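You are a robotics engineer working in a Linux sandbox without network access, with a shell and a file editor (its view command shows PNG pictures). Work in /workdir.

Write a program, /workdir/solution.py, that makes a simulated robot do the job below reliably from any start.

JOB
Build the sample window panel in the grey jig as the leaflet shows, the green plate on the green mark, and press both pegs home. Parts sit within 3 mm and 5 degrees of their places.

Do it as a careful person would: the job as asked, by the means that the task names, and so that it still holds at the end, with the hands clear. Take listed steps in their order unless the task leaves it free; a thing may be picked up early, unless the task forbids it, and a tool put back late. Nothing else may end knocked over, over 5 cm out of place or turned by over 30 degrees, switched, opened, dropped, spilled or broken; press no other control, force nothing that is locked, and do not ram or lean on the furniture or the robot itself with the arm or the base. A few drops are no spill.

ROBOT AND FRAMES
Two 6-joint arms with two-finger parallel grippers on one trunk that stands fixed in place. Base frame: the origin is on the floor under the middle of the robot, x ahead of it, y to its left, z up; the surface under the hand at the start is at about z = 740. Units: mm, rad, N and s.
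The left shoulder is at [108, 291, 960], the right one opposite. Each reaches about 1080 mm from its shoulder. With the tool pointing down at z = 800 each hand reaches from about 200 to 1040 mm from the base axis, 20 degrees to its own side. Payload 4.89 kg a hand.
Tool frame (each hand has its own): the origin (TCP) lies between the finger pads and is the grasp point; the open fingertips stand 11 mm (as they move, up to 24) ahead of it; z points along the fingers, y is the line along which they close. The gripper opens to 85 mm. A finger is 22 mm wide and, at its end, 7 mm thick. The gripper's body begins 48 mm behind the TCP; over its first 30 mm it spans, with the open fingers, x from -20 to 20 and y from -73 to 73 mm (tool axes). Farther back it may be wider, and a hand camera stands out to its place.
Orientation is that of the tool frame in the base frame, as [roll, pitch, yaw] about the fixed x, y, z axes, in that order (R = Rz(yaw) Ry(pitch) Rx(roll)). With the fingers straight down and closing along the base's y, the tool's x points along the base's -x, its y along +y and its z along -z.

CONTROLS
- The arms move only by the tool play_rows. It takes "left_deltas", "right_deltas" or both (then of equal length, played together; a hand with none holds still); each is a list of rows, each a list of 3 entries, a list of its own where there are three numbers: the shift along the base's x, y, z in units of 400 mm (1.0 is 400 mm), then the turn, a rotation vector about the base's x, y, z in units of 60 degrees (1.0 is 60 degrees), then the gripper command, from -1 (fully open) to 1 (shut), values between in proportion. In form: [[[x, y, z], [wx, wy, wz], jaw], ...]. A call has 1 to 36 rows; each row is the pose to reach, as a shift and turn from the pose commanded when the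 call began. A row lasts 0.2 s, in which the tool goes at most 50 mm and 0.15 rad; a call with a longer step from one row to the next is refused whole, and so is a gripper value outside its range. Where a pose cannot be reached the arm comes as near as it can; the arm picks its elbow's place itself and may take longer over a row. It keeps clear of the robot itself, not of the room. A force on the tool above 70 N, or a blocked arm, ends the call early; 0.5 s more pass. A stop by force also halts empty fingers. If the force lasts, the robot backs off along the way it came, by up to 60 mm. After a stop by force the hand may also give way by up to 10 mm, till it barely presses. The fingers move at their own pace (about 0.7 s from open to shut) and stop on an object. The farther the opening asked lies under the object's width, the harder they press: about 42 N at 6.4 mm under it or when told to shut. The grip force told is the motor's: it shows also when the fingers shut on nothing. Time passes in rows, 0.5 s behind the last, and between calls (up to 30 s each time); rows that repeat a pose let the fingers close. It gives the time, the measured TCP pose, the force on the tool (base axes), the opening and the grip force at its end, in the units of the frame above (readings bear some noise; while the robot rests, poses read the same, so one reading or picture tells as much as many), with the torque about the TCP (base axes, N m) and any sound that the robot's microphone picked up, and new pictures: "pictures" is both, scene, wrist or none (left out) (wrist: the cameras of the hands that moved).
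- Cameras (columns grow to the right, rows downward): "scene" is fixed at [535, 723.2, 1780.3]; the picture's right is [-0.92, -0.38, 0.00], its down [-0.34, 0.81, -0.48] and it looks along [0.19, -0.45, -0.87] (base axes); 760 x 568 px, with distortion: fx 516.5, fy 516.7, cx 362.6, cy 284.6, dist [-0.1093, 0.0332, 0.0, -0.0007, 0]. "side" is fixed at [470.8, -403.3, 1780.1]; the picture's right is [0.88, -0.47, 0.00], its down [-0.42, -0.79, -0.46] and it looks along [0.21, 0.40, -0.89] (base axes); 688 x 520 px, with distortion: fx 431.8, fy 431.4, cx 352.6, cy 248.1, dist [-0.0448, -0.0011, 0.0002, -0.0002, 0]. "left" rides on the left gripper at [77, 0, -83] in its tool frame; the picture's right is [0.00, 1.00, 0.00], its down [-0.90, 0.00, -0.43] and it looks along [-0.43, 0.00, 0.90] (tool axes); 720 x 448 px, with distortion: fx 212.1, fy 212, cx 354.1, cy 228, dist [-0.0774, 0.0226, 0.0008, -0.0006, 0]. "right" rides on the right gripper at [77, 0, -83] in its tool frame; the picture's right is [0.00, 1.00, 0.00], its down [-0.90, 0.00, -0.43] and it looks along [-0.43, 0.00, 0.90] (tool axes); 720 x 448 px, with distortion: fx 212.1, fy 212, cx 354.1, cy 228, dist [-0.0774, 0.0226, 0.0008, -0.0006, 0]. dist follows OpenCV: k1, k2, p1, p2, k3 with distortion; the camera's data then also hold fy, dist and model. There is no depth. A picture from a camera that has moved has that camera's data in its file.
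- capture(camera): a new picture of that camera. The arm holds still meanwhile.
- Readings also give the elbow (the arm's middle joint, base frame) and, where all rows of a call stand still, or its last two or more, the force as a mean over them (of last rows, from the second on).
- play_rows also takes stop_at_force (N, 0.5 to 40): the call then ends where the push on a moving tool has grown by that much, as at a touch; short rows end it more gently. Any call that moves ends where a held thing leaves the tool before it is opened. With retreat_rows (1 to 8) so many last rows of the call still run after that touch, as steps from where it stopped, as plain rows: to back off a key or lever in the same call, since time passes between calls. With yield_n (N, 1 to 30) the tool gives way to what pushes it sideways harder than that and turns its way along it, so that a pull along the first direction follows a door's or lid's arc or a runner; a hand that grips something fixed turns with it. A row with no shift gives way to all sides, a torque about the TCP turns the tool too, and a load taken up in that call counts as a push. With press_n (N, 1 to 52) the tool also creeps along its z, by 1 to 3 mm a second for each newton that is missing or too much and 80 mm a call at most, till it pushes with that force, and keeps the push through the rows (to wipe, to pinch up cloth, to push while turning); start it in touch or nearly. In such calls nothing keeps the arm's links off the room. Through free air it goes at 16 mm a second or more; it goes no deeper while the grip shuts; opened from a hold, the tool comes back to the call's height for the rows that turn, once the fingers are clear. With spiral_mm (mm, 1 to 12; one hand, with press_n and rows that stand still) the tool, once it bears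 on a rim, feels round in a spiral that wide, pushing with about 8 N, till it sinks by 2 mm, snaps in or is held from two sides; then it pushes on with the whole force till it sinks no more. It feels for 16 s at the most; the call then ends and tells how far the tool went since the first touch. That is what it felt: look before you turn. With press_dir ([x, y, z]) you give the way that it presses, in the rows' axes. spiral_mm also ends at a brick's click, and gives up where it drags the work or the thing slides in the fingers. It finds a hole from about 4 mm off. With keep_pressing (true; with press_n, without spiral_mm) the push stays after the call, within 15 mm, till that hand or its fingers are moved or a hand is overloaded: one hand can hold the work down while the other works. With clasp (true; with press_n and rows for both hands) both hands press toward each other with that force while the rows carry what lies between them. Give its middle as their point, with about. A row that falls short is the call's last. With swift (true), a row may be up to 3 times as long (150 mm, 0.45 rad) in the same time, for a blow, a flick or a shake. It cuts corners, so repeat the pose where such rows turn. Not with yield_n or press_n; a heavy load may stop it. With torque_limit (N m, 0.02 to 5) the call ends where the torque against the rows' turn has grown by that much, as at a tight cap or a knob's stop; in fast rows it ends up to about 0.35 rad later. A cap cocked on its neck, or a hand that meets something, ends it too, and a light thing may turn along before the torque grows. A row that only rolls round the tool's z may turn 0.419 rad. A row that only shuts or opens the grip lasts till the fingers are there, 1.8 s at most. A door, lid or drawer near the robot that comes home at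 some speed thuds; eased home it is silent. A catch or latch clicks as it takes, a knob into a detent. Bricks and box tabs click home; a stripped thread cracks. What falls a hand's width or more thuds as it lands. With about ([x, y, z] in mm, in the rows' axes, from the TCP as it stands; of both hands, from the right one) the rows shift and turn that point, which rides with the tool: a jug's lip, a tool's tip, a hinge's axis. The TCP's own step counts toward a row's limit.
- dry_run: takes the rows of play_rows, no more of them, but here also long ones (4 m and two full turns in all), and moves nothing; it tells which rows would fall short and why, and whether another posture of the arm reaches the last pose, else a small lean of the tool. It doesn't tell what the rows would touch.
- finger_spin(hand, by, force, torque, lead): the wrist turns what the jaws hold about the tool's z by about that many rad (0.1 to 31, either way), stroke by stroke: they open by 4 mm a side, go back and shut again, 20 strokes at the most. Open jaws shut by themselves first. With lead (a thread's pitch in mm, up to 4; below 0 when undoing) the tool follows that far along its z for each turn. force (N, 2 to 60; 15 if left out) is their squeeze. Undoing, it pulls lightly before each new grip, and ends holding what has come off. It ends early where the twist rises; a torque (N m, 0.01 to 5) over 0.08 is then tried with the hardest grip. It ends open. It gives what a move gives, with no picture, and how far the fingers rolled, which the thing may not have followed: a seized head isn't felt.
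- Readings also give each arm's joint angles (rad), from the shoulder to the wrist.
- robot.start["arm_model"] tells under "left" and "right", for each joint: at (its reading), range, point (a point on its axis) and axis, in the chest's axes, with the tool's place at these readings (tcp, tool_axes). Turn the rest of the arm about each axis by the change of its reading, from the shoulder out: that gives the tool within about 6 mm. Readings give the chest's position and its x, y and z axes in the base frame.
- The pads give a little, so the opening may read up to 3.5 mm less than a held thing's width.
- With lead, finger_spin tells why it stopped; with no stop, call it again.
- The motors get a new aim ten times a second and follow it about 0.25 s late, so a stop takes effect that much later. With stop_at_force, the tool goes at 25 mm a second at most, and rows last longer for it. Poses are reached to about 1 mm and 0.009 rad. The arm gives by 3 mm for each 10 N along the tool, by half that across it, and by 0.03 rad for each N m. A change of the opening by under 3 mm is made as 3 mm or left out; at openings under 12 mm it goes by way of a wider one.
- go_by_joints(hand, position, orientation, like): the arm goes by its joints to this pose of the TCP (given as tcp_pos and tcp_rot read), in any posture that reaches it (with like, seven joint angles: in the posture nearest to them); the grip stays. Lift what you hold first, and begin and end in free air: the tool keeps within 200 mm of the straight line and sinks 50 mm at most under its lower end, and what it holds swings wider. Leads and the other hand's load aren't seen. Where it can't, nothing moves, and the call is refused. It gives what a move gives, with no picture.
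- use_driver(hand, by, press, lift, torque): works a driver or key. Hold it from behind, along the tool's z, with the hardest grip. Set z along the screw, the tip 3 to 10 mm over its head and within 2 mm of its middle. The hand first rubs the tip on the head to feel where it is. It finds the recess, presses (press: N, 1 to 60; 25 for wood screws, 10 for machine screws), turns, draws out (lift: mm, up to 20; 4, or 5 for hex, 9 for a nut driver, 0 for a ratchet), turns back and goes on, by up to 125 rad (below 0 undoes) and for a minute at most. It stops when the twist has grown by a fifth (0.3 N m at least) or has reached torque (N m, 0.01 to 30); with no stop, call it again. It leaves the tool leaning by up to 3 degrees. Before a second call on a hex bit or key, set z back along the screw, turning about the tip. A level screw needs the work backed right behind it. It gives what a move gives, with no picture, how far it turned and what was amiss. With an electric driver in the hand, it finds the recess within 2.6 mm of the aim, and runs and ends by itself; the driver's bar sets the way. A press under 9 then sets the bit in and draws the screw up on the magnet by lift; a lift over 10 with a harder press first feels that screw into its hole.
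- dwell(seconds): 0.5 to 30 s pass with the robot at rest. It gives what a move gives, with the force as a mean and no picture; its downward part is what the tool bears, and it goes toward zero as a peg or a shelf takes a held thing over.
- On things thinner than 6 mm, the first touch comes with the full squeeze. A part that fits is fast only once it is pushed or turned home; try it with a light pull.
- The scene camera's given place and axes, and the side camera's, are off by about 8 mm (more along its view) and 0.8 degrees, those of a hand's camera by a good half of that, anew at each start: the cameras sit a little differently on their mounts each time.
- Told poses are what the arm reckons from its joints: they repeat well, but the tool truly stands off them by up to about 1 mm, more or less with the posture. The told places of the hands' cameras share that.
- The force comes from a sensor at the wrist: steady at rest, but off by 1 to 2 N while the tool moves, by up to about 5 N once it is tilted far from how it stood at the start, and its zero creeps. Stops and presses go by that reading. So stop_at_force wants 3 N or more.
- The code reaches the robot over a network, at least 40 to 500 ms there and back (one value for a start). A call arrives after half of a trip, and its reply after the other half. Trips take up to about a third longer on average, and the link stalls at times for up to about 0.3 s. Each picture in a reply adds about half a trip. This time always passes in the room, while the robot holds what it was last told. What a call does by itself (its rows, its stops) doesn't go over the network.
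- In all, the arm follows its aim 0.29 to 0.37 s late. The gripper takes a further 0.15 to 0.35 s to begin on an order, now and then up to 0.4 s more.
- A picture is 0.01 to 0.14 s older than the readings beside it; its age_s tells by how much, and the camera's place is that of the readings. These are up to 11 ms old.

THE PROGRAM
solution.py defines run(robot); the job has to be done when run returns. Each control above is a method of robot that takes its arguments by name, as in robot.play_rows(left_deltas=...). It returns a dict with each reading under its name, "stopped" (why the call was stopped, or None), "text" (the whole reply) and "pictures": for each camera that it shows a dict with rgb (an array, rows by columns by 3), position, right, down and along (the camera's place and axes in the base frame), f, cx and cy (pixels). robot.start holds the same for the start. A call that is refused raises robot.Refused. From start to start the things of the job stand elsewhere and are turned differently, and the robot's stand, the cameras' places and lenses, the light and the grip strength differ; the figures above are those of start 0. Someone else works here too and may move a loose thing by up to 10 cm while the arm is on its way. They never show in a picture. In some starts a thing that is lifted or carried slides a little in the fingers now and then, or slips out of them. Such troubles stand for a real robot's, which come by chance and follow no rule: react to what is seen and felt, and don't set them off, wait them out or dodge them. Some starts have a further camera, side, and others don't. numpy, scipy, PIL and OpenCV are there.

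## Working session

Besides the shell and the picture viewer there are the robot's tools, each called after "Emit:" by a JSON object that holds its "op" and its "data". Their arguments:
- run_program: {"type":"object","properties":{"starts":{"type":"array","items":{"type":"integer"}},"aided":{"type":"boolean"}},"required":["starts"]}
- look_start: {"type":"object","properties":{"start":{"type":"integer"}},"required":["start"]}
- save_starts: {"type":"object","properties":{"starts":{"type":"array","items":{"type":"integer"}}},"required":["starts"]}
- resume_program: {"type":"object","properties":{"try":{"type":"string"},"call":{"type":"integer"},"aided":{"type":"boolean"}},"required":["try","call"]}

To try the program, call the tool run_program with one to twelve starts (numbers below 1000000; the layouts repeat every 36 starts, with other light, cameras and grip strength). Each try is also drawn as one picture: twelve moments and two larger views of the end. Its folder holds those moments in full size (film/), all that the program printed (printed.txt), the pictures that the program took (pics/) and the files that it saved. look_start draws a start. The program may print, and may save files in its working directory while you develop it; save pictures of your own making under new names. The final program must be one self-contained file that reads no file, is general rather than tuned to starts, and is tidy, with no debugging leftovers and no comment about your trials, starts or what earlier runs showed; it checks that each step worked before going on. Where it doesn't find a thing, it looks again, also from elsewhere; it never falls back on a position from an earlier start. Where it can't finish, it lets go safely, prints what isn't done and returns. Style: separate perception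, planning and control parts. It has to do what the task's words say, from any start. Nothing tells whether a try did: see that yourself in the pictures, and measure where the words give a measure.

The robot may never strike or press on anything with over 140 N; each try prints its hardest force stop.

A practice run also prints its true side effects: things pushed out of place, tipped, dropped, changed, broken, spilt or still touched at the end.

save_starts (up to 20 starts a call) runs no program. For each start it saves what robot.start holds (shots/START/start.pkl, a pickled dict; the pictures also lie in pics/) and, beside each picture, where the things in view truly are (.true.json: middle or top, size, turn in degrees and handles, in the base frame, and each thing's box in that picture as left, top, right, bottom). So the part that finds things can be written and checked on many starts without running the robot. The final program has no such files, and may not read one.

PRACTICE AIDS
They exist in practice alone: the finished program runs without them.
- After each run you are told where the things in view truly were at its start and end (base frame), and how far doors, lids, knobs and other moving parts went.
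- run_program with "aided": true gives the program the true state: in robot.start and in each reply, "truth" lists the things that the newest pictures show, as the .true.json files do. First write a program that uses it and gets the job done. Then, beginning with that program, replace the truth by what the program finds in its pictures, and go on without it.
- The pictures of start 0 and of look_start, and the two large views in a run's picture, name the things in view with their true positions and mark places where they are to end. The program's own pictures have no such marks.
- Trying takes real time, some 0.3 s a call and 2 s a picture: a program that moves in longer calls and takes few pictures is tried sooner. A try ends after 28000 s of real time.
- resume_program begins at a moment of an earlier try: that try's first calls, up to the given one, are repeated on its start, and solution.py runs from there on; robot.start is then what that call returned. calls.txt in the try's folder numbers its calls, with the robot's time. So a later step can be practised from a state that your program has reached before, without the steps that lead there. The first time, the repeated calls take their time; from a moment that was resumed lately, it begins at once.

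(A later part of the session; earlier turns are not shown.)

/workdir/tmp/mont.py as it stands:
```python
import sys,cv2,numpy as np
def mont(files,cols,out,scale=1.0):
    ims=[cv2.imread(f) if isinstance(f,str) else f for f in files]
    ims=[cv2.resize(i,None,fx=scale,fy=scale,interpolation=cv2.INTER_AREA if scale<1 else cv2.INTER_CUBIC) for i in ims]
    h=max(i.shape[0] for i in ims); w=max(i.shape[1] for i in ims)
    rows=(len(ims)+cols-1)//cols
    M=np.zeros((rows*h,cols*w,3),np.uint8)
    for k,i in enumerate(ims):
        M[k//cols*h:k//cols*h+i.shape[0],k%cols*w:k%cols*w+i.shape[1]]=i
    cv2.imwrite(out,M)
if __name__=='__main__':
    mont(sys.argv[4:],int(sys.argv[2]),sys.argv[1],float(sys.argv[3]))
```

View /workdir/runs/003_start1/pics/000_scene.png

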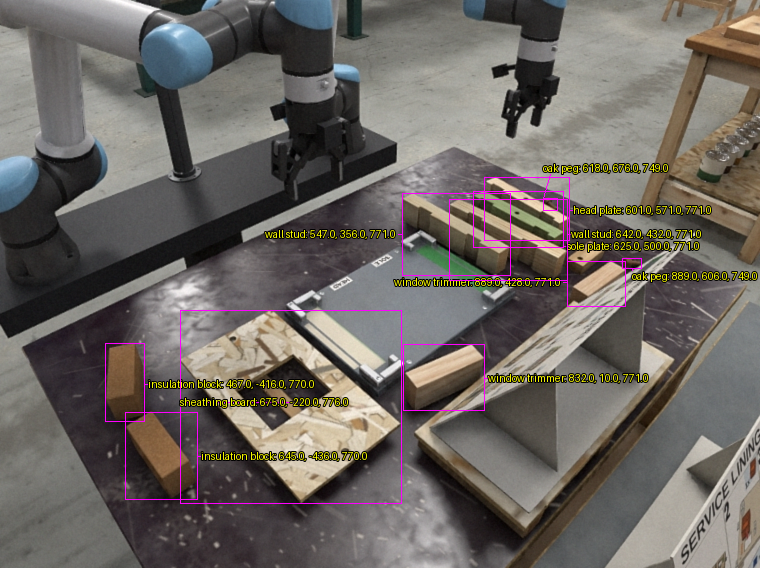

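```bash
cd /workdir; python3 - <<'E'
import pickle,numpy as np
for s in range(36):
    st=pickle.load(open(f'shots/{s}/start.pkl','rb'))
    P=st['pictures']
    print(s,st['left_tcp_pos'],st['right_tcp_pos'],st['chest position'],st['chest axes'][0],'|',*[f"{c} {np.round(P[c]['position'])} f{P[c]['f']} {P[c]['rgb'].shape[:2]}" for c in P if c in('scene','side')], P['left']['f'],P['left']['rgb'].shape[:2],P['left']['dist'][:2],P['right']['f'])
E
```

```text
0 [615.7, 482.8, 1020.6] [555.1, -78.9, 1037.7] [-0.2, 0.0, 960.1] [1.0, -0.0004, 0.0] | scene [ 535.  723. 1780.] f516.5 (568, 760) side [ 471. -403. 1780.] f431.8 (520, 688) 212.1 (448, 720) [-0.0774  0.0226] 212.1
1 [608.2, 485.2, 1021.9] [559.1, -41.8, 1060.9] [-0.0, 0.1, 960.0] [1.0, -0.0004, 0.0] | scene [1206. -530. 1526.] f554.5 (568, 760) side [ 236. -696. 1513.] f544.2 (520, 688) 212.1 (448, 720) [-0.0774  0.0226] 212.1
2 [581.8, 381.8, 1067.0] [549.9, -108.4, 997.0] [0.2, -0.0, 959.9] [1.0, -0.0004, 0.0] | scene [ 254.  962. 1907.] f713.9 (568, 760) side [ 998.  859. 1616.] f447.4 (520, 688) 212.1 (448, 720) [-0.0774  0.0226] 212.1
3 [636.7, 197.6, 1068.8] [614.2, -344.9, 1082.6] [-0.1, -0.1, 960.0] [1.0, -0.0004, 0.0] | scene [ 330.  731. 2056.] f683.9 (568, 760) side [1123. -500. 1777.] f525.2 (520, 688) 212.1 (448, 720) [-0.0774  0.0226] 212.1
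4 [628.1, 373.1, 1021.0] [538.2, -158.8, 1034.1] [-0.1, 0.1, 959.9] [1.0, -0.0004, 0.0] | scene [ 416. -586. 1794.] f482.5 (568, 760) side [ 453.  662. 1804.] f524.6 (520, 688) 212.1 (448, 720) [-0.0774  0.0226] 212.1
5 [592.0, 445.4, 1056.4] [534.4, -168.5, 1077.6] [-0.0, -0.1, 960.1] [1.0, 0.0, 0.0] | scene [1411.  635. 1618.] f506.4 (568, 760) side [ 473. 1020. 1481.] f487.8 (520, 688) 212.1 (448, 720) [-0.0774  0.0226] 212.1
6 [554.9, 333.8, 1076.0] [665.9, -227.8, 1058.9] [0.1, 0.0, 959.8] [1.0, -0.0004, 0.0] | scene [ 862.  890. 1594.] f531.2 (568, 760) side [   40. -1208.  1452.] f692.6 (520, 688) 212.1 (448, 720) [-0.0774  0.0226] 212.1
7 [622.9, 204.7, 1016.9] [675.7, -313.6, 1066.5] [0.1, -0.0, 960.0] [1.0, -0.0004, 0.0] | scene [1412.  484. 1608.] f553.4 (568, 760) side [ 106.  916. 1830.] f691.7 (520, 688) 212.1 (448, 720) [-0.0774  0.0226] 212.1
8 [563.1, 300.7, 1004.2] [544.3, -133.4, 1048.1] [0.1, -0.1, 960.0] [1.0, -0.0004, 0.0] | scene [ 204. -651. 2056.] f667.3 (568, 760) side [1251.  239. 1777.] f533.1 (520, 688) 212.1 (448, 720) [-0.0774  0.0226] 212.1
9 [536.2, 162.7, 1033.4] [523.2, -202.2, 1088.7] [0.1, 0.0, 960.0] [1.0, -0.0004, 0.0] | scene [ 405.  648. 1716.] f592.1 (568, 760) side [  440. -1010.  1480.] f534.4 (520, 688) 212.1 (448, 720) [-0.0774  0.0226] 212.1
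10 [612.4, 445.5, 1000.5] [549.6, -108.7, 1032.3] [0.1, -0.1, 960.0] [1.0, -0.0004, 0.0] | scene [ 138. 1400. 2092.] f713.9 (568, 760) side [1015.  987. 1467.] f484.1 (520, 688) 212.1 (448, 720) [-0.0774  0.0226] 212.1
11 [579.9, 326.8, 1017.1] [534.1, -169.6, 1078.8] [0.2, 0.1, 959.9] [1.0, 0.0, 0.0] | scene [ 146.  818. 1959.] f713.9 (568, 760) side [ 299. -830. 1462.] f522.1 (520, 688) 212.1 (448, 720) [-0.0774  0.0226] 212.1
12 [590.5, 411.2, 1044.7] [534.1, -166.9, 1096.8] [-0.2, 0.1, 960.1] [1.0, -0.0004, 0.0] | scene [ 154. 1281. 2118.] f713.9 (568, 760) side [1268. -503. 1660.] f578.1 (520, 688) 212.1 (448, 720) [-0.0774  0.0226] 212.1
13 [632.9, 226.9, 1096.0] [576.5, -216.7, 1042.6] [-0.1, -0.1, 959.8] [1.0, -0.0004, 0.0] | scene [ 391. -947. 1503.] f526.5 (568, 760) side [-129. 1403. 1887.] f692.6 (520, 688) 212.1 (448, 720) [-0.0774  0.0226] 212.1
14 [518.3, 433.4, 1074.1] [600.7, -126.2, 1003.3] [0.0, 0.1, 960.0] [1.0, -0.0004, 0.0] | scene [ 154. 1303. 2220.] f713.9 (568, 760) side [1047. -501. 1684.] f468.8 (520, 688) 212.1 (448, 720) [-0.0774  0.0226] 212.1
15 [567.1, 309.4, 1031.6] [648.7, -140.7, 1028.6] [0.1, 0.1, 960.0] [1.0, -0.0004, 0.0] | scene [ -96. 1111. 2179.] f713.9 (568, 760) side [ 524.  820. 1669.] f485.9 (520, 688) 212.1 (448, 720) [-0.0774  0.0226] 212.1
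16 [509.3, 234.1, 1069.4] [602.0, -187.2, 1094.4] [-0.1, -0.1, 960.1] [1.0, -0.0004, 0.0] | scene [ 186.  733. 2088.] f642.4 (568, 760) side [1290.  126. 1807.] f495.6 (520, 688) 212.1 (448, 720) [-0.0774  0.0226] 212.1
17 [618.5, 382.1, 1036.4] [591.0, -102.9, 1051.3] [0.1, 0.0, 959.9] [1.0, -0.0004, 0.0] | scene [1374.  -43. 1719.] f568.9 (568, 760) side [ 235. -756. 1456.] f522.8 (520, 688) 212.1 (448, 720) [-0.0774  0.0226] 212.1
18 [704.5, 365.4, 1050.6] [628.8, -242.9, 987.7] [-0.1, -0.0, 960.0] [1.0, -0.0004, 0.0] | scene [ 504. -545. 1748.] f487.8 (568, 760) side [ -33. -774. 2330.] f692.6 (520, 688) 212.1 (448, 720) [-0.0774  0.0226] 212.1
19 [522.8, 478.6, 1094.8] [549.3, -112.7, 1040.6] [0.0, -0.1, 959.9] [1.0, -0.0004, 0.0] | scene [1035. 1220. 1902.] f661.4 (568, 760) side [  76. 1435. 2170.] f692.6 (520, 688) 212.1 (448, 720) [-0.0774  0.0226] 212.1
20 [551.6, 366.5, 1049.6] [634.7, -90.1, 1009.4] [0.0, -0.1, 960.1] [1.0, -0.0004, 0.0] | scene [1128.  961. 1509.] f586.7 (568, 760) side [ 416. 1018. 1509.] f543.7 (520, 688) 212.1 (448, 720) [-0.0774  0.0226] 212.1
21 [546.1, 239.0, 990.7] [569.4, -248.0, 1089.4] [-0.0, 0.1, 959.9] [1.0, -0.0004, 0.0] | scene [ 241.  704. 2075.] f713.9 (568, 760) side [ 618. -648. 1795.] f435.2 (520, 688) 212.1 (448, 720) [-0.0774  0.0226] 212.1
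22 [575.5, 478.5, 998.5] [642.0, -190.7, 1081.1] [-0.3, -0.2, 959.9] [1.0, -0.0004, 0.0] | scene [ 500.  947. 1666.] f548.1 (568, 760) side [ -55. 1069. 2326.] f692.6 (520, 688) 212.1 (448, 720) [-0.0774  0.0226] 212.1
23 [679.6, 427.3, 1021.4] [555.5, -72.0, 1034.9] [0.1, -0.0, 960.1] [1.0, -0.0004, 0.0] | scene [ 311. -358. 1807.] f552.2 (568, 760) side [ 246.  945. 2085.] f666.9 (520, 688) 212.1 (448, 720) [-0.0774  0.0226] 212.1
24 [524.5, 407.5, 1005.7] [556.3, -66.9, 1035.3] [0.2, 0.0, 959.9] [1.0, -0.0004, 0.0] | scene [ 130.  768. 2066.] f713.9 (568, 760) side [ 230. -666. 2068.] f681.2 (520, 688) 212.1 (448, 720) [-0.0774  0.0226] 212.1
25 [506.3, 241.2, 1017.7] [644.7, -167.0, 1055.5] [0.2, 0.0, 960.0] [1.0, -0.0004, 0.0] | scene [  22. 1145. 2256.] f713.9 (568, 760) side [ 296.  709. 1712.] f526.8 (520, 688) 212.1 (448, 720) [-0.0774  0.0226] 212.1
26 [615.7, 423.0, 1025.2] [554.5, -77.0, 1071.5] [-0.2, 0.1, 960.0] [1.0, -0.0004, 0.0] | scene [ 286.  904. 2071.] f660.5 (568, 760) side [ 874. -475. 1791.] f475.8 (520, 688) 212.1 (448, 720) [-0.0774  0.0226] 212.1
27 [628.2, 386.4, 1043.4] [543.8, -135.2, 1014.4] [-0.1, -0.0, 960.0] [1.0, -0.0004, 0.0] | scene [  91. -523. 2044.] f649.0 (568, 760) side [ 933. -456. 1765.] f480.9 (520, 688) 212.1 (448, 720) [-0.0774  0.0226] 212.1
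28 [702.3, 383.5, 1024.7] [715.5, -272.6, 987.4] [0.1, -0.2, 960.0] [1.0, -0.0004, 0.0] | scene [1434. -290. 1769.] f553.2 (568, 760) side [ 356. -812. 2034.] f636.4 (520, 688) 212.1 (448, 720) [-0.0774  0.0226] 212.1
29 [668.7, 353.1, 1073.5] [539.3, -152.3, 1036.3] [-0.1, 0.1, 960.0] [1.0, -0.0004, 0.0] | scene [ 906.  866. 1688.] f465.4 (568, 760) side [ -39. -950. 2214.] f692.6 (520, 688) 212.1 (448, 720) [-0.0774  0.0226] 212.1
30 [606.8, 336.3, 1092.8] [525.6, -194.4, 1012.9] [-0.0, 0.0, 960.0] [1.0, -0.0004, 0.0] | scene [ 150. 1178. 2248.] f713.9 (568, 760) side [ 104. -715. 2028.] f601.8 (520, 688) 212.1 (448, 720) [-0.0774  0.0226] 212.1
31 [673.2, 303.7, 1088.0] [544.9, -130.4, 1065.2] [0.2, 0.1, 960.0] [1.0, -0.0004, 0.0] | scene [1177. -463. 1774.] f503.6 (568, 760) side [ 470. -548. 1773.] f439.3 (520, 688) 212.1 (448, 720) [-0.0774  0.0226] 212.1
32 [585.0, 388.6, 1077.8] [551.3, -99.3, 1065.6] [0.0, 0.3, 960.1] [1.0, -0.0004, 0.0] | scene [  44. 1298. 2128.] f713.9 (568, 760) side [1481.  -52. 1627.] f571.5 (520, 688) 212.1 (448, 720) [-0.0774  0.0226] 212.1
33 [585.8, 269.2, 1020.3] [701.4, -359.8, 1045.8] [-0.0, -0.1, 959.9] [1.0, -0.0004, 0.0] | scene [ 570.  519. 1797.] f519.0 (568, 760) side [ 514. -622. 1797.] f426.0 (520, 688) 212.1 (448, 720) [-0.0774  0.0226] 212.1
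34 [685.0, 319.3, 1069.9] [662.1, -225.9, 1063.4] [-0.1, 0.2, 960.0] [1.0, -0.0004, 0.0] | scene [1276.  658. 1649.] f480.7 (568, 760) side [ 177. 1088. 2290.] f692.6 (520, 688) 212.1 (448, 720) [-0.0774  0.0226] 212.1
35 [503.8, 315.2, 1085.3] [537.5, -157.5, 1087.5] [-0.0, 0.1, 960.1] [1.0, -0.0004, 0.0] | scene [ 138.  759. 2036.] f713.9 (568, 760) side [1046.  699. 1724.] f456.8 (520, 688) 212.1 (448, 720) [-0.0774  0.0226] 212.1
```

```bash
cd /workdir; cat > tmp/cam.py <<'E'
import numpy as np,cv2,json,pickle
class Cam:
    def __init__(s,p):
        s.p=np.array(p['position'],float)
        R=np.array([p['right'],p['down'],p['along']],float).T
        u,_,vt=np.linalg.svd(R); s.R=u@vt
        s.K=np.array([[p['f'],0,p['cx']],[0,p.get('fy',p['f']),p['cy']],[0,0,1.]])
        s.d=np.array(p.get('dist',[0]*5),float); s.rgb=p.get('rgb')
    def proj(s,X):
        X=np.asarray(X,float); c=(X-s.p)@s.R
        x=c[...,0]/c[...,2]; y=c[...,1]/c[...,2]; r=x*x+y*y
        k1,k2,p1,p2,k3=s.d; g=1+r*(k1+r*(k2+r*k3))
        xd=x*g+2*p1*x*y+p2*(r+2*x*x); yd=y*g+p1*(r+2*y*y)+2*p2*x*y
        return np.stack([s.K[0,0]*xd+s.K[0,2],s.K[1,1]*yd+s.K[1,2]],-1)
    def ray(s,uv):
        uv=np.asarray(uv,float).reshape(-1,1,2)
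        n=cv2.undistortPointsIter(uv,s.K,s.d,None,None,(3,60,1e-9)).reshape(-1,2)
        d=np.c_[n,np.ones(len(n))]@s.R.T
        return d/np.linalg.norm(d,axis=1,keepdims=True)
    def plane(s,uv,z):
        d=s.ray(uv); return s.p+d*((z-s.p[2])/d[:,2:])
    def ortho(s,x0,x1,y0,y1,z,res=1.0):
        xs=np.arange(x1,x0,-res); ys=np.arange(y1,y0,-res)
        X=np.stack(np.broadcast_arrays(xs[:,None],ys[None,:],z),-1)
        uv=s.proj(X).astype(np.float32)
        return cv2.remap(s.rgb,uv[...,0],uv[...,1],cv2.INTER_CUBIC)
def load(png):
    p=json.load(open(png[:-4]+'.json')); p['rgb']=cv2.imread(png)[...,::-1].copy(); return Cam(p)
def tri(cs,uvs):
    A=np.zeros((3,3));b=np.zeros(3)
    for c,uv in zip(cs,uvs):
        d=c.ray(uv)[0]; M=np.eye(3)-np.outer(d,d); A+=M; b+=M@c.p
    return np.linalg.solve(A,b)
def save(f,rgb): cv2.imwrite(f,np.ascontiguousarray(rgb[...,::-1]))
E
cd tmp; python3 - <<'E'
from cam import *
a=load('../shots/0/pics/000_scene.png'); b=load('../shots/0/pics/000_side.png')
for u,v in [((122,216),(445,31)),((235,74),(570,144)),((305,171),(472,237))]:
    print(tri([a,b],[u,v]))
save('a.png',np.vstack([a.ortho(450,1150,-550,800,752),b.ortho(450,1150,-550,800,752)]))
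E
```

```text
[1155.76073997  380.48212351 1043.30569838]
[1188.23698887  -62.66456404 1025.77421332]
[1023.1218296   -59.26583935  749.70356175]
```

View /workdir/tmp/a.png

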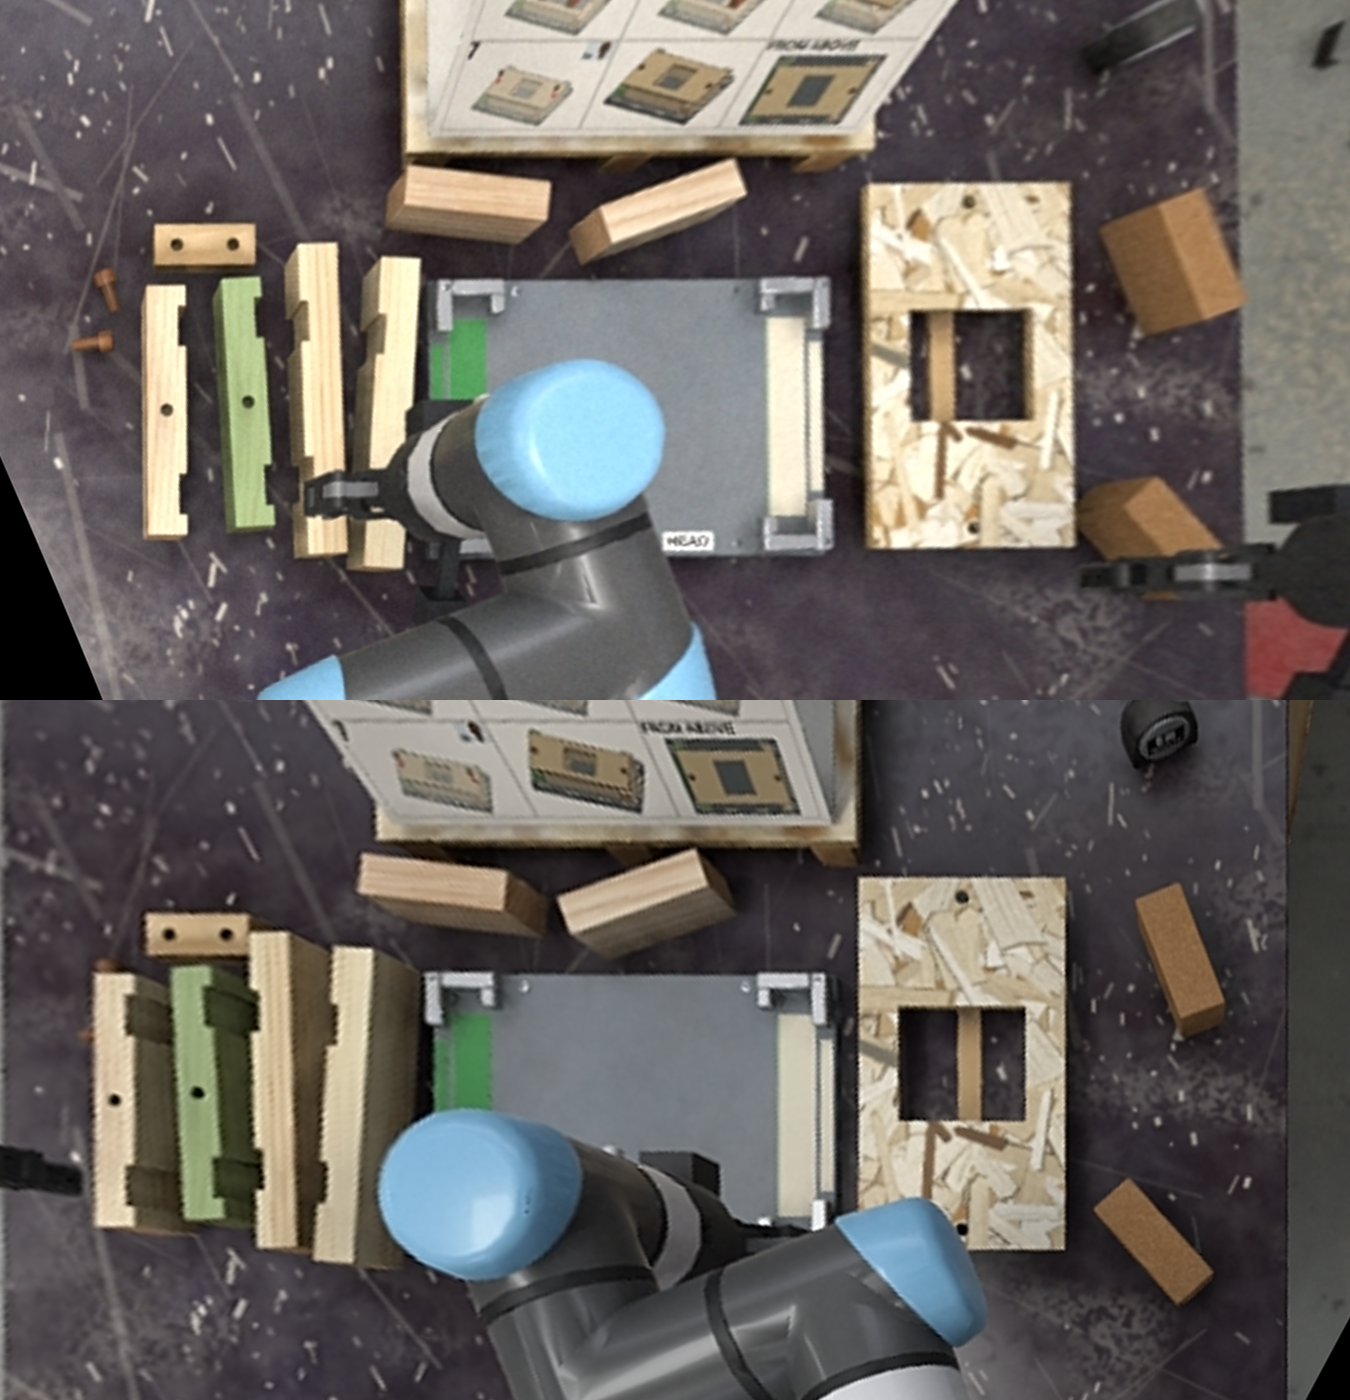

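```bash
cd /workdir; cat > tmp/base.py <<'E'
import numpy as np, cv2
from scipy.spatial.transform import Rotation as Rot

def rot(rpy): return Rot.from_euler('xyz', rpy).as_matrix()
def rz(a): return Rot.from_euler('z', a).as_matrix()
def ry(a): return Rot.from_euler('y', a).as_matrix()
def rx(a): return Rot.from_euler('x', a).as_matrix()
DOWN = np.diag([-1., 1., -1.])
CAMP = np.array([77., 0, -83])

class Arm:
    def __init__(s, robot, side, st):
        s.robot, s.side, s.st = robot, side, st
        s.jaw = -1.0
    @property
    def pos(s): return np.array(s.st['r'][s.side + '_tcp_pos'])
    @property
    def R(s): return rot(s.st['r'][s.side + '_tcp_rot'])
    def get(s, k): return np.array(s.st['r'][s.side + '_' + k])
    def play(s, rows, **kw):
        s.st['r'] = r = s.robot.play_rows(**{s.side + '_deltas': rows}, **kw)
        return r
    def move(s, pos=None, R=None, step=45., turn=0.14, hold=0, **kw):
        p0, R0 = s.pos, s.R
        d = np.zeros(3) if pos is None else np.array(pos, float) - p0
        w = np.zeros(3) if R is None else Rot.from_matrix(R @ R0.T).as_rotvec()
        n = max(1, int(np.ceil(max(np.linalg.norm(d) / step, np.linalg.norm(w) / turn))))
        rows = [[list(d * k / n / 400), list(w * k / n / (np.pi / 3)), s.jaw] for k in range(1, n + 1)]
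        rows += [rows[-1]] * hold
        return s.play(rows, **kw)
    def grip(s, width):
        s.jaw = float(np.clip(1 - 2 * width / 85., -1, 1))
        return s.play([[[0, 0, 0], [0, 0, 0], s.jaw]])
    def show(s, tag=''):
        print(tag, s.side, 't', s.st['r']['time_s'], s.pos, s.get('tcp_rot'), 'F', s.get('contact_force'), 'T', s.get('wrist_torque'), 'w', s.get('grip_width'), s.get('gripper_force'), 'q', s.get('joint angles'), s.st['r']['stopped'])
E
cat tmp/base.py > solution.py; cat >> solution.py <<'E'

def run(robot):
    st = {'r': robot.start}
    L, Rr = Arm(robot, 'left', st), Arm(robot, 'right', st)
    Rr.move([500, -420, 1040])
    up = np.array([np.sin(0.6), 0, np.cos(0.6)]); n = np.array([-np.cos(0.6), 0, np.sin(0.6)])
    c = np.array([1095., 160, 915])
    R = ry(-(np.pi / 2 - 0.6 - 0.445)) @ DOWN
    def look(a, cam, R):
        a.move(np.array(cam) - R @ CAMP, R, hold=1); a.show()
        st['r2'] = robot.capture(camera=a.side)
    L.move([800, 300, 1030])
    look(L, c + n * 260 - up * 60, R)
    for u in (50, -10, -70):
        for y in (135, 0, -135):
            look(L, c + n * 165 + up * u + [0, y, 0], R)
    L.move([780, 160, 1030], DOWN)
    Rv = ry(0.445) @ DOWN
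    for cam in ([760, 170, 1050], [735, 170, 960], [840, 330, 950], [840, 10, 930], [660, 330, 950], [660, 10, 930], [780, 450, 970], [780, 600, 970], [880, 640, 900], [950, 230, 970]):
        L.move([L.pos[0], L.pos[1], 950]) if L.pos[2] < 950 else None
        look(L, cam, Rv if cam[0] < 900 else DOWN)
    L.move([600, 480, 1030], DOWN)
    for cam in ([800, -170, 1050], [800, -170, 950], [650, -170, 930], [750, -370, 1000]):
        look(Rr, cam, Rv)
    print(st['r']['text'])
    print(st['r2']['text'])
E
python3 -c "
exec(open('/workdir/tmp/base.py').read())
R = ry(-(np.pi / 2 - 0.6 - 0.445)) @ DOWN
print(R@[-0.43,0,0.9], R@[0,0,1]); Rv=ry(0.445)@DOWN; print(Rv@[-0.43,0,0.9], Rv@CAMP)"
```

```text
[ 0.82362929  0.         -0.56261426] [ 0.50190193  0.         -0.86492454]
[ 7.10493850e-04  0.00000000e+00 -9.97446487e-01] [-33.77301717   0.         108.06194201]
```

```bash
cd /workdir; sed -i 's/\[880, 640, 900\], \[950, 230, 970\]/[880, 640, 925], [900, 230, 990]/' solution.py
```

```text
(no output)
```

Emit:
{"op": "run_program", "data": {"starts": [0]}}

```text
start 0: the program ran to its end; ended at 75 s after 61 calls; force stops 0; side effects: none; picture: runs/004_start0/film.png
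truly, at the start (base frame, mm): sole plate middle [740.0, 550.0, 771.0], turned -177.0 degrees; head plate middle [732.0, 628.0, 771.0], turned 180.0 degrees; wall stud middle [728.0, 411.0, 771.0], turned -4.0 degrees; window trimmer middle [939.0, 326.0, 771.0], turned -97.0 degrees; insulation block middle [601.0, -357.0, 770.0], turned -48.0 degrees; wall stud middle [743.0, 478.0, 771.0], turned 1.0 degrees; window trimmer middle [931.0, 137.0, 771.0], turned -70.0 degrees; insulation block middle [877.0, -382.0, 770.0], turned 111.0 degrees; sheathing board middle [775.0, -170.0, 776.0], turned 0.0 degrees; oak peg middle [812.0, 697.0, 749.0], turned 45.0 degrees; oak peg middle [864.0, 680.0, 749.0], turned -168.0 degrees
truly, at the end (base frame, mm): sole plate middle [740.0, 550.0, 771.0], turned -177.0 degrees; head plate middle [732.0, 628.0, 771.0], turned 180.0 degrees; wall stud middle [728.0, 411.0, 771.0], turned -4.0 degrees; window trimmer middle [939.0, 326.0, 771.0], turned -97.0 degrees; insulation block middle [601.0, -357.0, 770.0], turned -48.0 degrees; wall stud middle [743.0, 478.0, 771.0], turned 1.0 degrees; window trimmer middle [931.0, 137.0, 771.0], turned -70.0 degrees; insulation block middle [877.0, -382.0, 770.0], turned 111.0 degrees; sheathing board middle [775.0, -170.0, 776.0], turned 0.0 degrees; oak peg middle [812.0, 697.0, 749.0], turned 45.0 degrees; oak peg middle [864.0, 680.0, 749.0], turned -168.0 degrees; tape measure middle [1110.0, -361.0, 773.0], turned -65.0 degrees
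2  0.  ] w 85.1 0.0 q [0.017 1.33  0.    0.045 0.944 1.566 0.016] None
 left t 41.0 [693.1 329.6 842.5] [-3.135 -0.44   3.14 ] F [ 1.5 -0.5  1. ] T [ 0.07  0.11 -0.02] w 85.1 0.1 q [-0.061  0.738  0.     1.281  1.581  1.592 -0.056] None
 left t 45.6 [693.4   9.4 821.3] [ 3.138 -0.454 -3.134] F [1.7 0.2 0.3] T [-0.01  0.19  0.02] w 85.1 0.1 q [0.347 1.033 0.    0.789 1.391 1.422 0.321] None
 left t 50.7 [813.5 450.1 862.1] [ 3.14  -0.445 -3.141] F [1.3 0.  0.7] T [0.01 0.1  0.02] w 85.1 0.0 q [-0.19   1.049  0.     0.649  1.26   1.655 -0.173] None
 left t 54.5 [813.1 600.4 861.8] [-3.141 -0.445  3.14 ] F [ 1.2 -0.1  0.7] T [0.   0.1  0.02] w 85.1 0.1 q [-0.361  1.124  0.     0.504  1.21   1.723 -0.33 ] None
 left t 57.3 [819.1 603.3 940.2] [-3.141 -0.445  3.14 ] F [1.2 0.  0.1] T [-0.01  0.12  0.01] w 85.1 0.0 q [-0.361  1.25   0.     0.049  0.88   1.724 -0.33 ] None
 left t 61.3 [912.7 379.2 923.9] [ 3.141 -0.174  3.139] F [0.6 0.8 0.1] T [-0.1   0.08  0.03] w 85.1 0.2 q [-0.105  1.29   0.     0.019  1.136  1.59  -0.105] None
 right t 67.7 [ 810.9 -186.4  948.8] [-3.14  -0.412  3.141] F [ 0.6 -0.4  0.5] T [ 0.04  0.05 -0.02] w 85.1 0.1 q [0.117 1.237 0.    0.044 0.873 1.525 0.106] None
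 right t 69.5 [ 823.9 -176.3  876.7] [ 3.14  -0.428 -3.138] F [-0.5 -0.3  0.1] T [ 0.02 -0.06  0.  ] w 85.1 0.1 q [0.124 1.326 0.    0.051 0.951 1.518 0.112] None
 right t 72.0 [ 683.4 -170.3  821.4] [ 3.14  -0.445  3.139] F [-0.4 -0.2  0. ] T [ 0.01 -0.05 -0.01] w 85.1 0.0 q [0.154 0.824 0.    1.183 1.567 1.501 0.143] None
 right t 74.7 [ 784.2 -370.   892. ] [ 3.14  -0.445  3.139] F [-0.6  0.  -0.1] T [-0.01 -0.06  0.  ] w 85.1 0.1 q [-0.103  0.934  0.     0.791  1.279  1.611 -0.089] None
time_s: 74.7
left_tcp_pos: [600.6, 479.9, 1030.5]
left_tcp_rot: [-3.135, 0.002, 3.142]
left_contact_force: [0.1, 0.5, -0.2]
left_wrist_torque: [-0.09, 0.02, 0.02]
left_grip_width: 85.1
left_gripper_force: 0.1
left_joint angles: [-0.363, 0.119, 0.0, 1.735, 1.854, 1.564, -0.363]
left_elbow: [110.0, 431.1, 1382.0]
right_tcp_pos: [784.2, -370.0, 892.0]
right_tcp_rot: [3.14, -0.445, 3.139]
right_contact_force: [-0.6, 0.0, -0.1]
right_wrist_torque: [-0.01, -0.06, 0.0]
right_grip_width: 85.1
right_gripper_force: 0.1
right_joint angles: [-0.103, 0.934, 0.0, 0.791, 1.279, 1.611, -0.089]
right_elbow: [400.0, -448.1, 1212.9]
right joints allow a turn about the tool's z of: [3.142, -2.967]
chest position: [-0.2, 0.0, 960.1]
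chest axes: [[1.0, -0.0001, 0.0], [0.0001, 1.0, 0.0], [0.0, 0.0, 1.0]]
taken
```

```bash
cd /workdir; ls runs/004_start0 runs/004_start0/pics | head -70; head -16 runs/004_start0/printed.txt; head -12 runs/004_start0/calls.txt
```

```text
runs/004_start0:
calls.txt
film
film.png
pics
printed.txt
solution.py

runs/004_start0/pics:
000_left.json
000_left.png
000_right.json
000_right.png
000_scene.json
000_scene.png
000_side.json
000_side.png
005_left.json
005_left.png
007_left.json
007_left.png
009_left.json
009_left.png
012_left.json
012_left.png
014_left.json
014_left.png
016_left.json
016_left.png
019_left.json
019_left.png
021_left.json
021_left.png
023_left.json
023_left.png
026_left.json
026_left.png
029_left.json
029_left.png
033_left.json
033_left.png
037_left.json
037_left.png
040_left.json
040_left.png
044_left.json
044_left.png
047_left.json
047_left.png
051_left.json
051_left.png
055_left.json
055_left.png
058_left.json
058_left.png
062_left.json
062_left.png
066_right.json
066_right.png
069_right.json
069_right.png
071_right.json
071_right.png
074_right.json
074_right.png
 left t 6.9 [955.3 159.8 978.5] [-3.142  0.527 -3.142] F [-1.7 -0.3 -1.3] T [ 0.   -0.28  0.04] w 85.1 0.0 q [0.159 0.909 0.    0.876 2.306 1.651 0.14 ] None
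 left t 9.2 [1054.6  257.6 1005.9] [-3.141  0.529 -3.14 ] F [-1.2 -0.5 -1.6] T [ 0.02 -0.26  0.04] w 85.1 0.0 q [0.033 1.306 0.    0.024 1.859 1.587 0.03 ] None
 left t 10.6 [1054.4  254.7 1006. ] [-3.141  0.531 -3.14 ] F [-1.5 -0.7 -1.5] T [ 0.05 -0.28  0.08] w 85.1 0.1 q [0.035 1.309 0.    0.019 1.859 1.588 0.031] None
 left t 12.1 [1053.8  246.  1005.9] [-3.131  0.534 -3.136] F [-2.  -0.4 -1.6] T [ 0.   -0.33  0.05] w 85.1 0.0 q [0.044 1.307 0.    0.026 1.868 1.587 0.042] None
 left t 14.1 [1061.9  295.   966.8] [3.135 0.527 3.14 ] F [-1.3 -0.7 -1.1] T [ 0.05 -0.24  0.06] w 85.1 0.0 q [-0.009  1.236  0.     0.267  2.032  1.573 -0.01 ] None
 left t 15.8 [1059.8  237.5  965.9] [3.135 0.529 3.138] F [-1.7 -0.4 -1.7] T [ 0.02 -0.31  0.02] w 85.1 0.1 q [0.056 1.36  0.    0.019 1.906 1.606 0.047] None
 left t 17.2 [1058.1  227.3  966. ] [-3.138  0.532 -3.14 ] F [-1.3  0.1 -1.5] T [-0.05 -0.25  0.02] w 85.1 0.0 q [0.066 1.36  0.    0.021 1.909 1.602 0.059] None
 left t 19.2 [1028.2  295.   917.5] [3.134 0.529 3.138] F [-1.5 -0.6 -1.3] T [ 0.04 -0.27  0.05] w 85.1 0.0 q [-0.009  1.084  0.     0.7    2.313  1.571 -0.01 ] None
 left t 21.4 [1026.9  159.8  916.9] [-3.138  0.529 -3.138] F [-1.8 -0.2 -2. ] T [-0.02 -0.32  0.02] w 85.1 0.1 q [0.147 1.204 0.    0.459 2.189 1.642 0.129] None
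 left t 23.1 [1026.1   92.7  917.6] [-3.138  0.531 -3.14 ] F [-1.7 -0.6 -1.5] T [ 0.05 -0.28  0.05] w 85.1 0.0 q [0.22  1.395 0.    0.068 1.983 1.679 0.194] None
 left t 27.8 [794.6 170.1 943. ] [ 3.138 -0.45  -3.141] F [ 1.6 -0.3  0.9] T [0.04 0.16 0.01] w 85.1 0.1 q [0.136 1.175 0.    0.19  0.918 1.515 0.124] None
 left t 31.0 [768.4 170.1 852.2] [-3.141 -0.447  3.14 ] F [1.3 0.1 1.1] T [-0.01  0.09  0.03] w 85.1 0.2 q [0.14  1.026 0.    0.717 1.3   1.511 0.126] None
 left t 34.7 [846.7 291.3 868.7] [-3.138 -0.441  3.141] F [ 1.1 -0.5  0.9] T [ 0.05  0.07 -0.01] w 85.1 0.0 q [-0.007  1.351  0.     0.021  0.93   1.571 -0.007] None
 left t 37.4 [844.5 271.  875.2] [ 3.14  -0.431  3.142] F [1.3 0.1 0.9] T [-0.01  0.12  0.  ] w 85.1 0.0 q [0.017 1.33  0.    0.045 0.944 1.566 0.016] None
 left t 41.0 [693.1 329.6 842.5] [-3.135 -0.44   3.14 ] F [ 1.5 -0.5  1. ] T [ 0.07  0.11 -0.02] w 85.1 0.1 q [-0.061  0.738  0.     1.281  1.581  1.592 -0.056] None
 left t 45.6 [693.4   9.4 821.3] [ 3.138 -0.454 -3.134] F [1.7 0.2 0.3] T [-0.01  0.19  0.02] w 85.1 0.1 q [0.347 1.033 0.    0.789 1.391 1.422 0.321] None
1 2.6 s play_rows
2 4.7 s play_rows
3 6.9 s play_rows
4 7.1 s capture
5 9.2 s play_rows
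6 9.4 s capture
7 10.6 s play_rows
8 10.9 s capture
9 12.1 s play_rows
10 12.3 s capture
11 14.1 s play_rows
12 14.3 s capture
```

View /workdir/runs/004_start0/film.png

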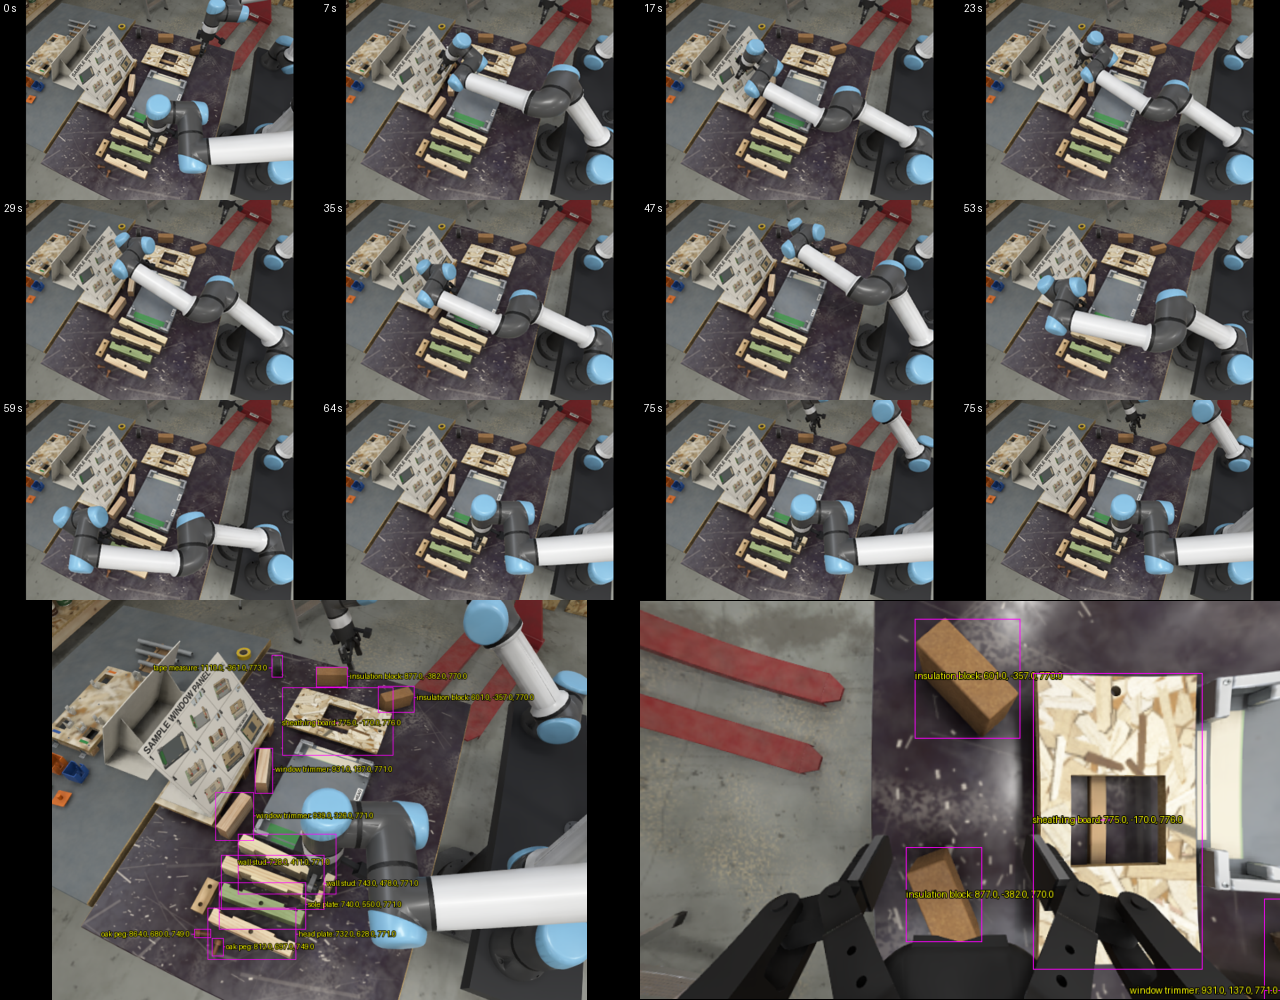

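```bash
cd /workdir/tmp; python3 - <<'E'
from cam import *
from mont import mont
P='../runs/004_start0/pics/'
def rect(f):
    c=load(P+f+'_left.png')
    up = np.array([np.sin(0.6), 0, np.cos(0.6)]); n = np.array([-np.cos(0.6), 0, np.sin(0.6)])
    o=np.array([1095.,160,915])
    us=np.arange(170,-170,-0.25); ys=np.arange(220,-220,-0.25)
    X=o+us[:,None,None]*up+ys[None,:,None]*np.array([0,1.,0])
    uv=c.proj(X).astype(np.float32)
    return cv2.remap(c.rgb,uv[...,0],uv[...,1],cv2.INTER_LANCZOS4)
save('a.png',rect('012'))
save('b.png',rect('023'))
E
```

```text
(no output)
```

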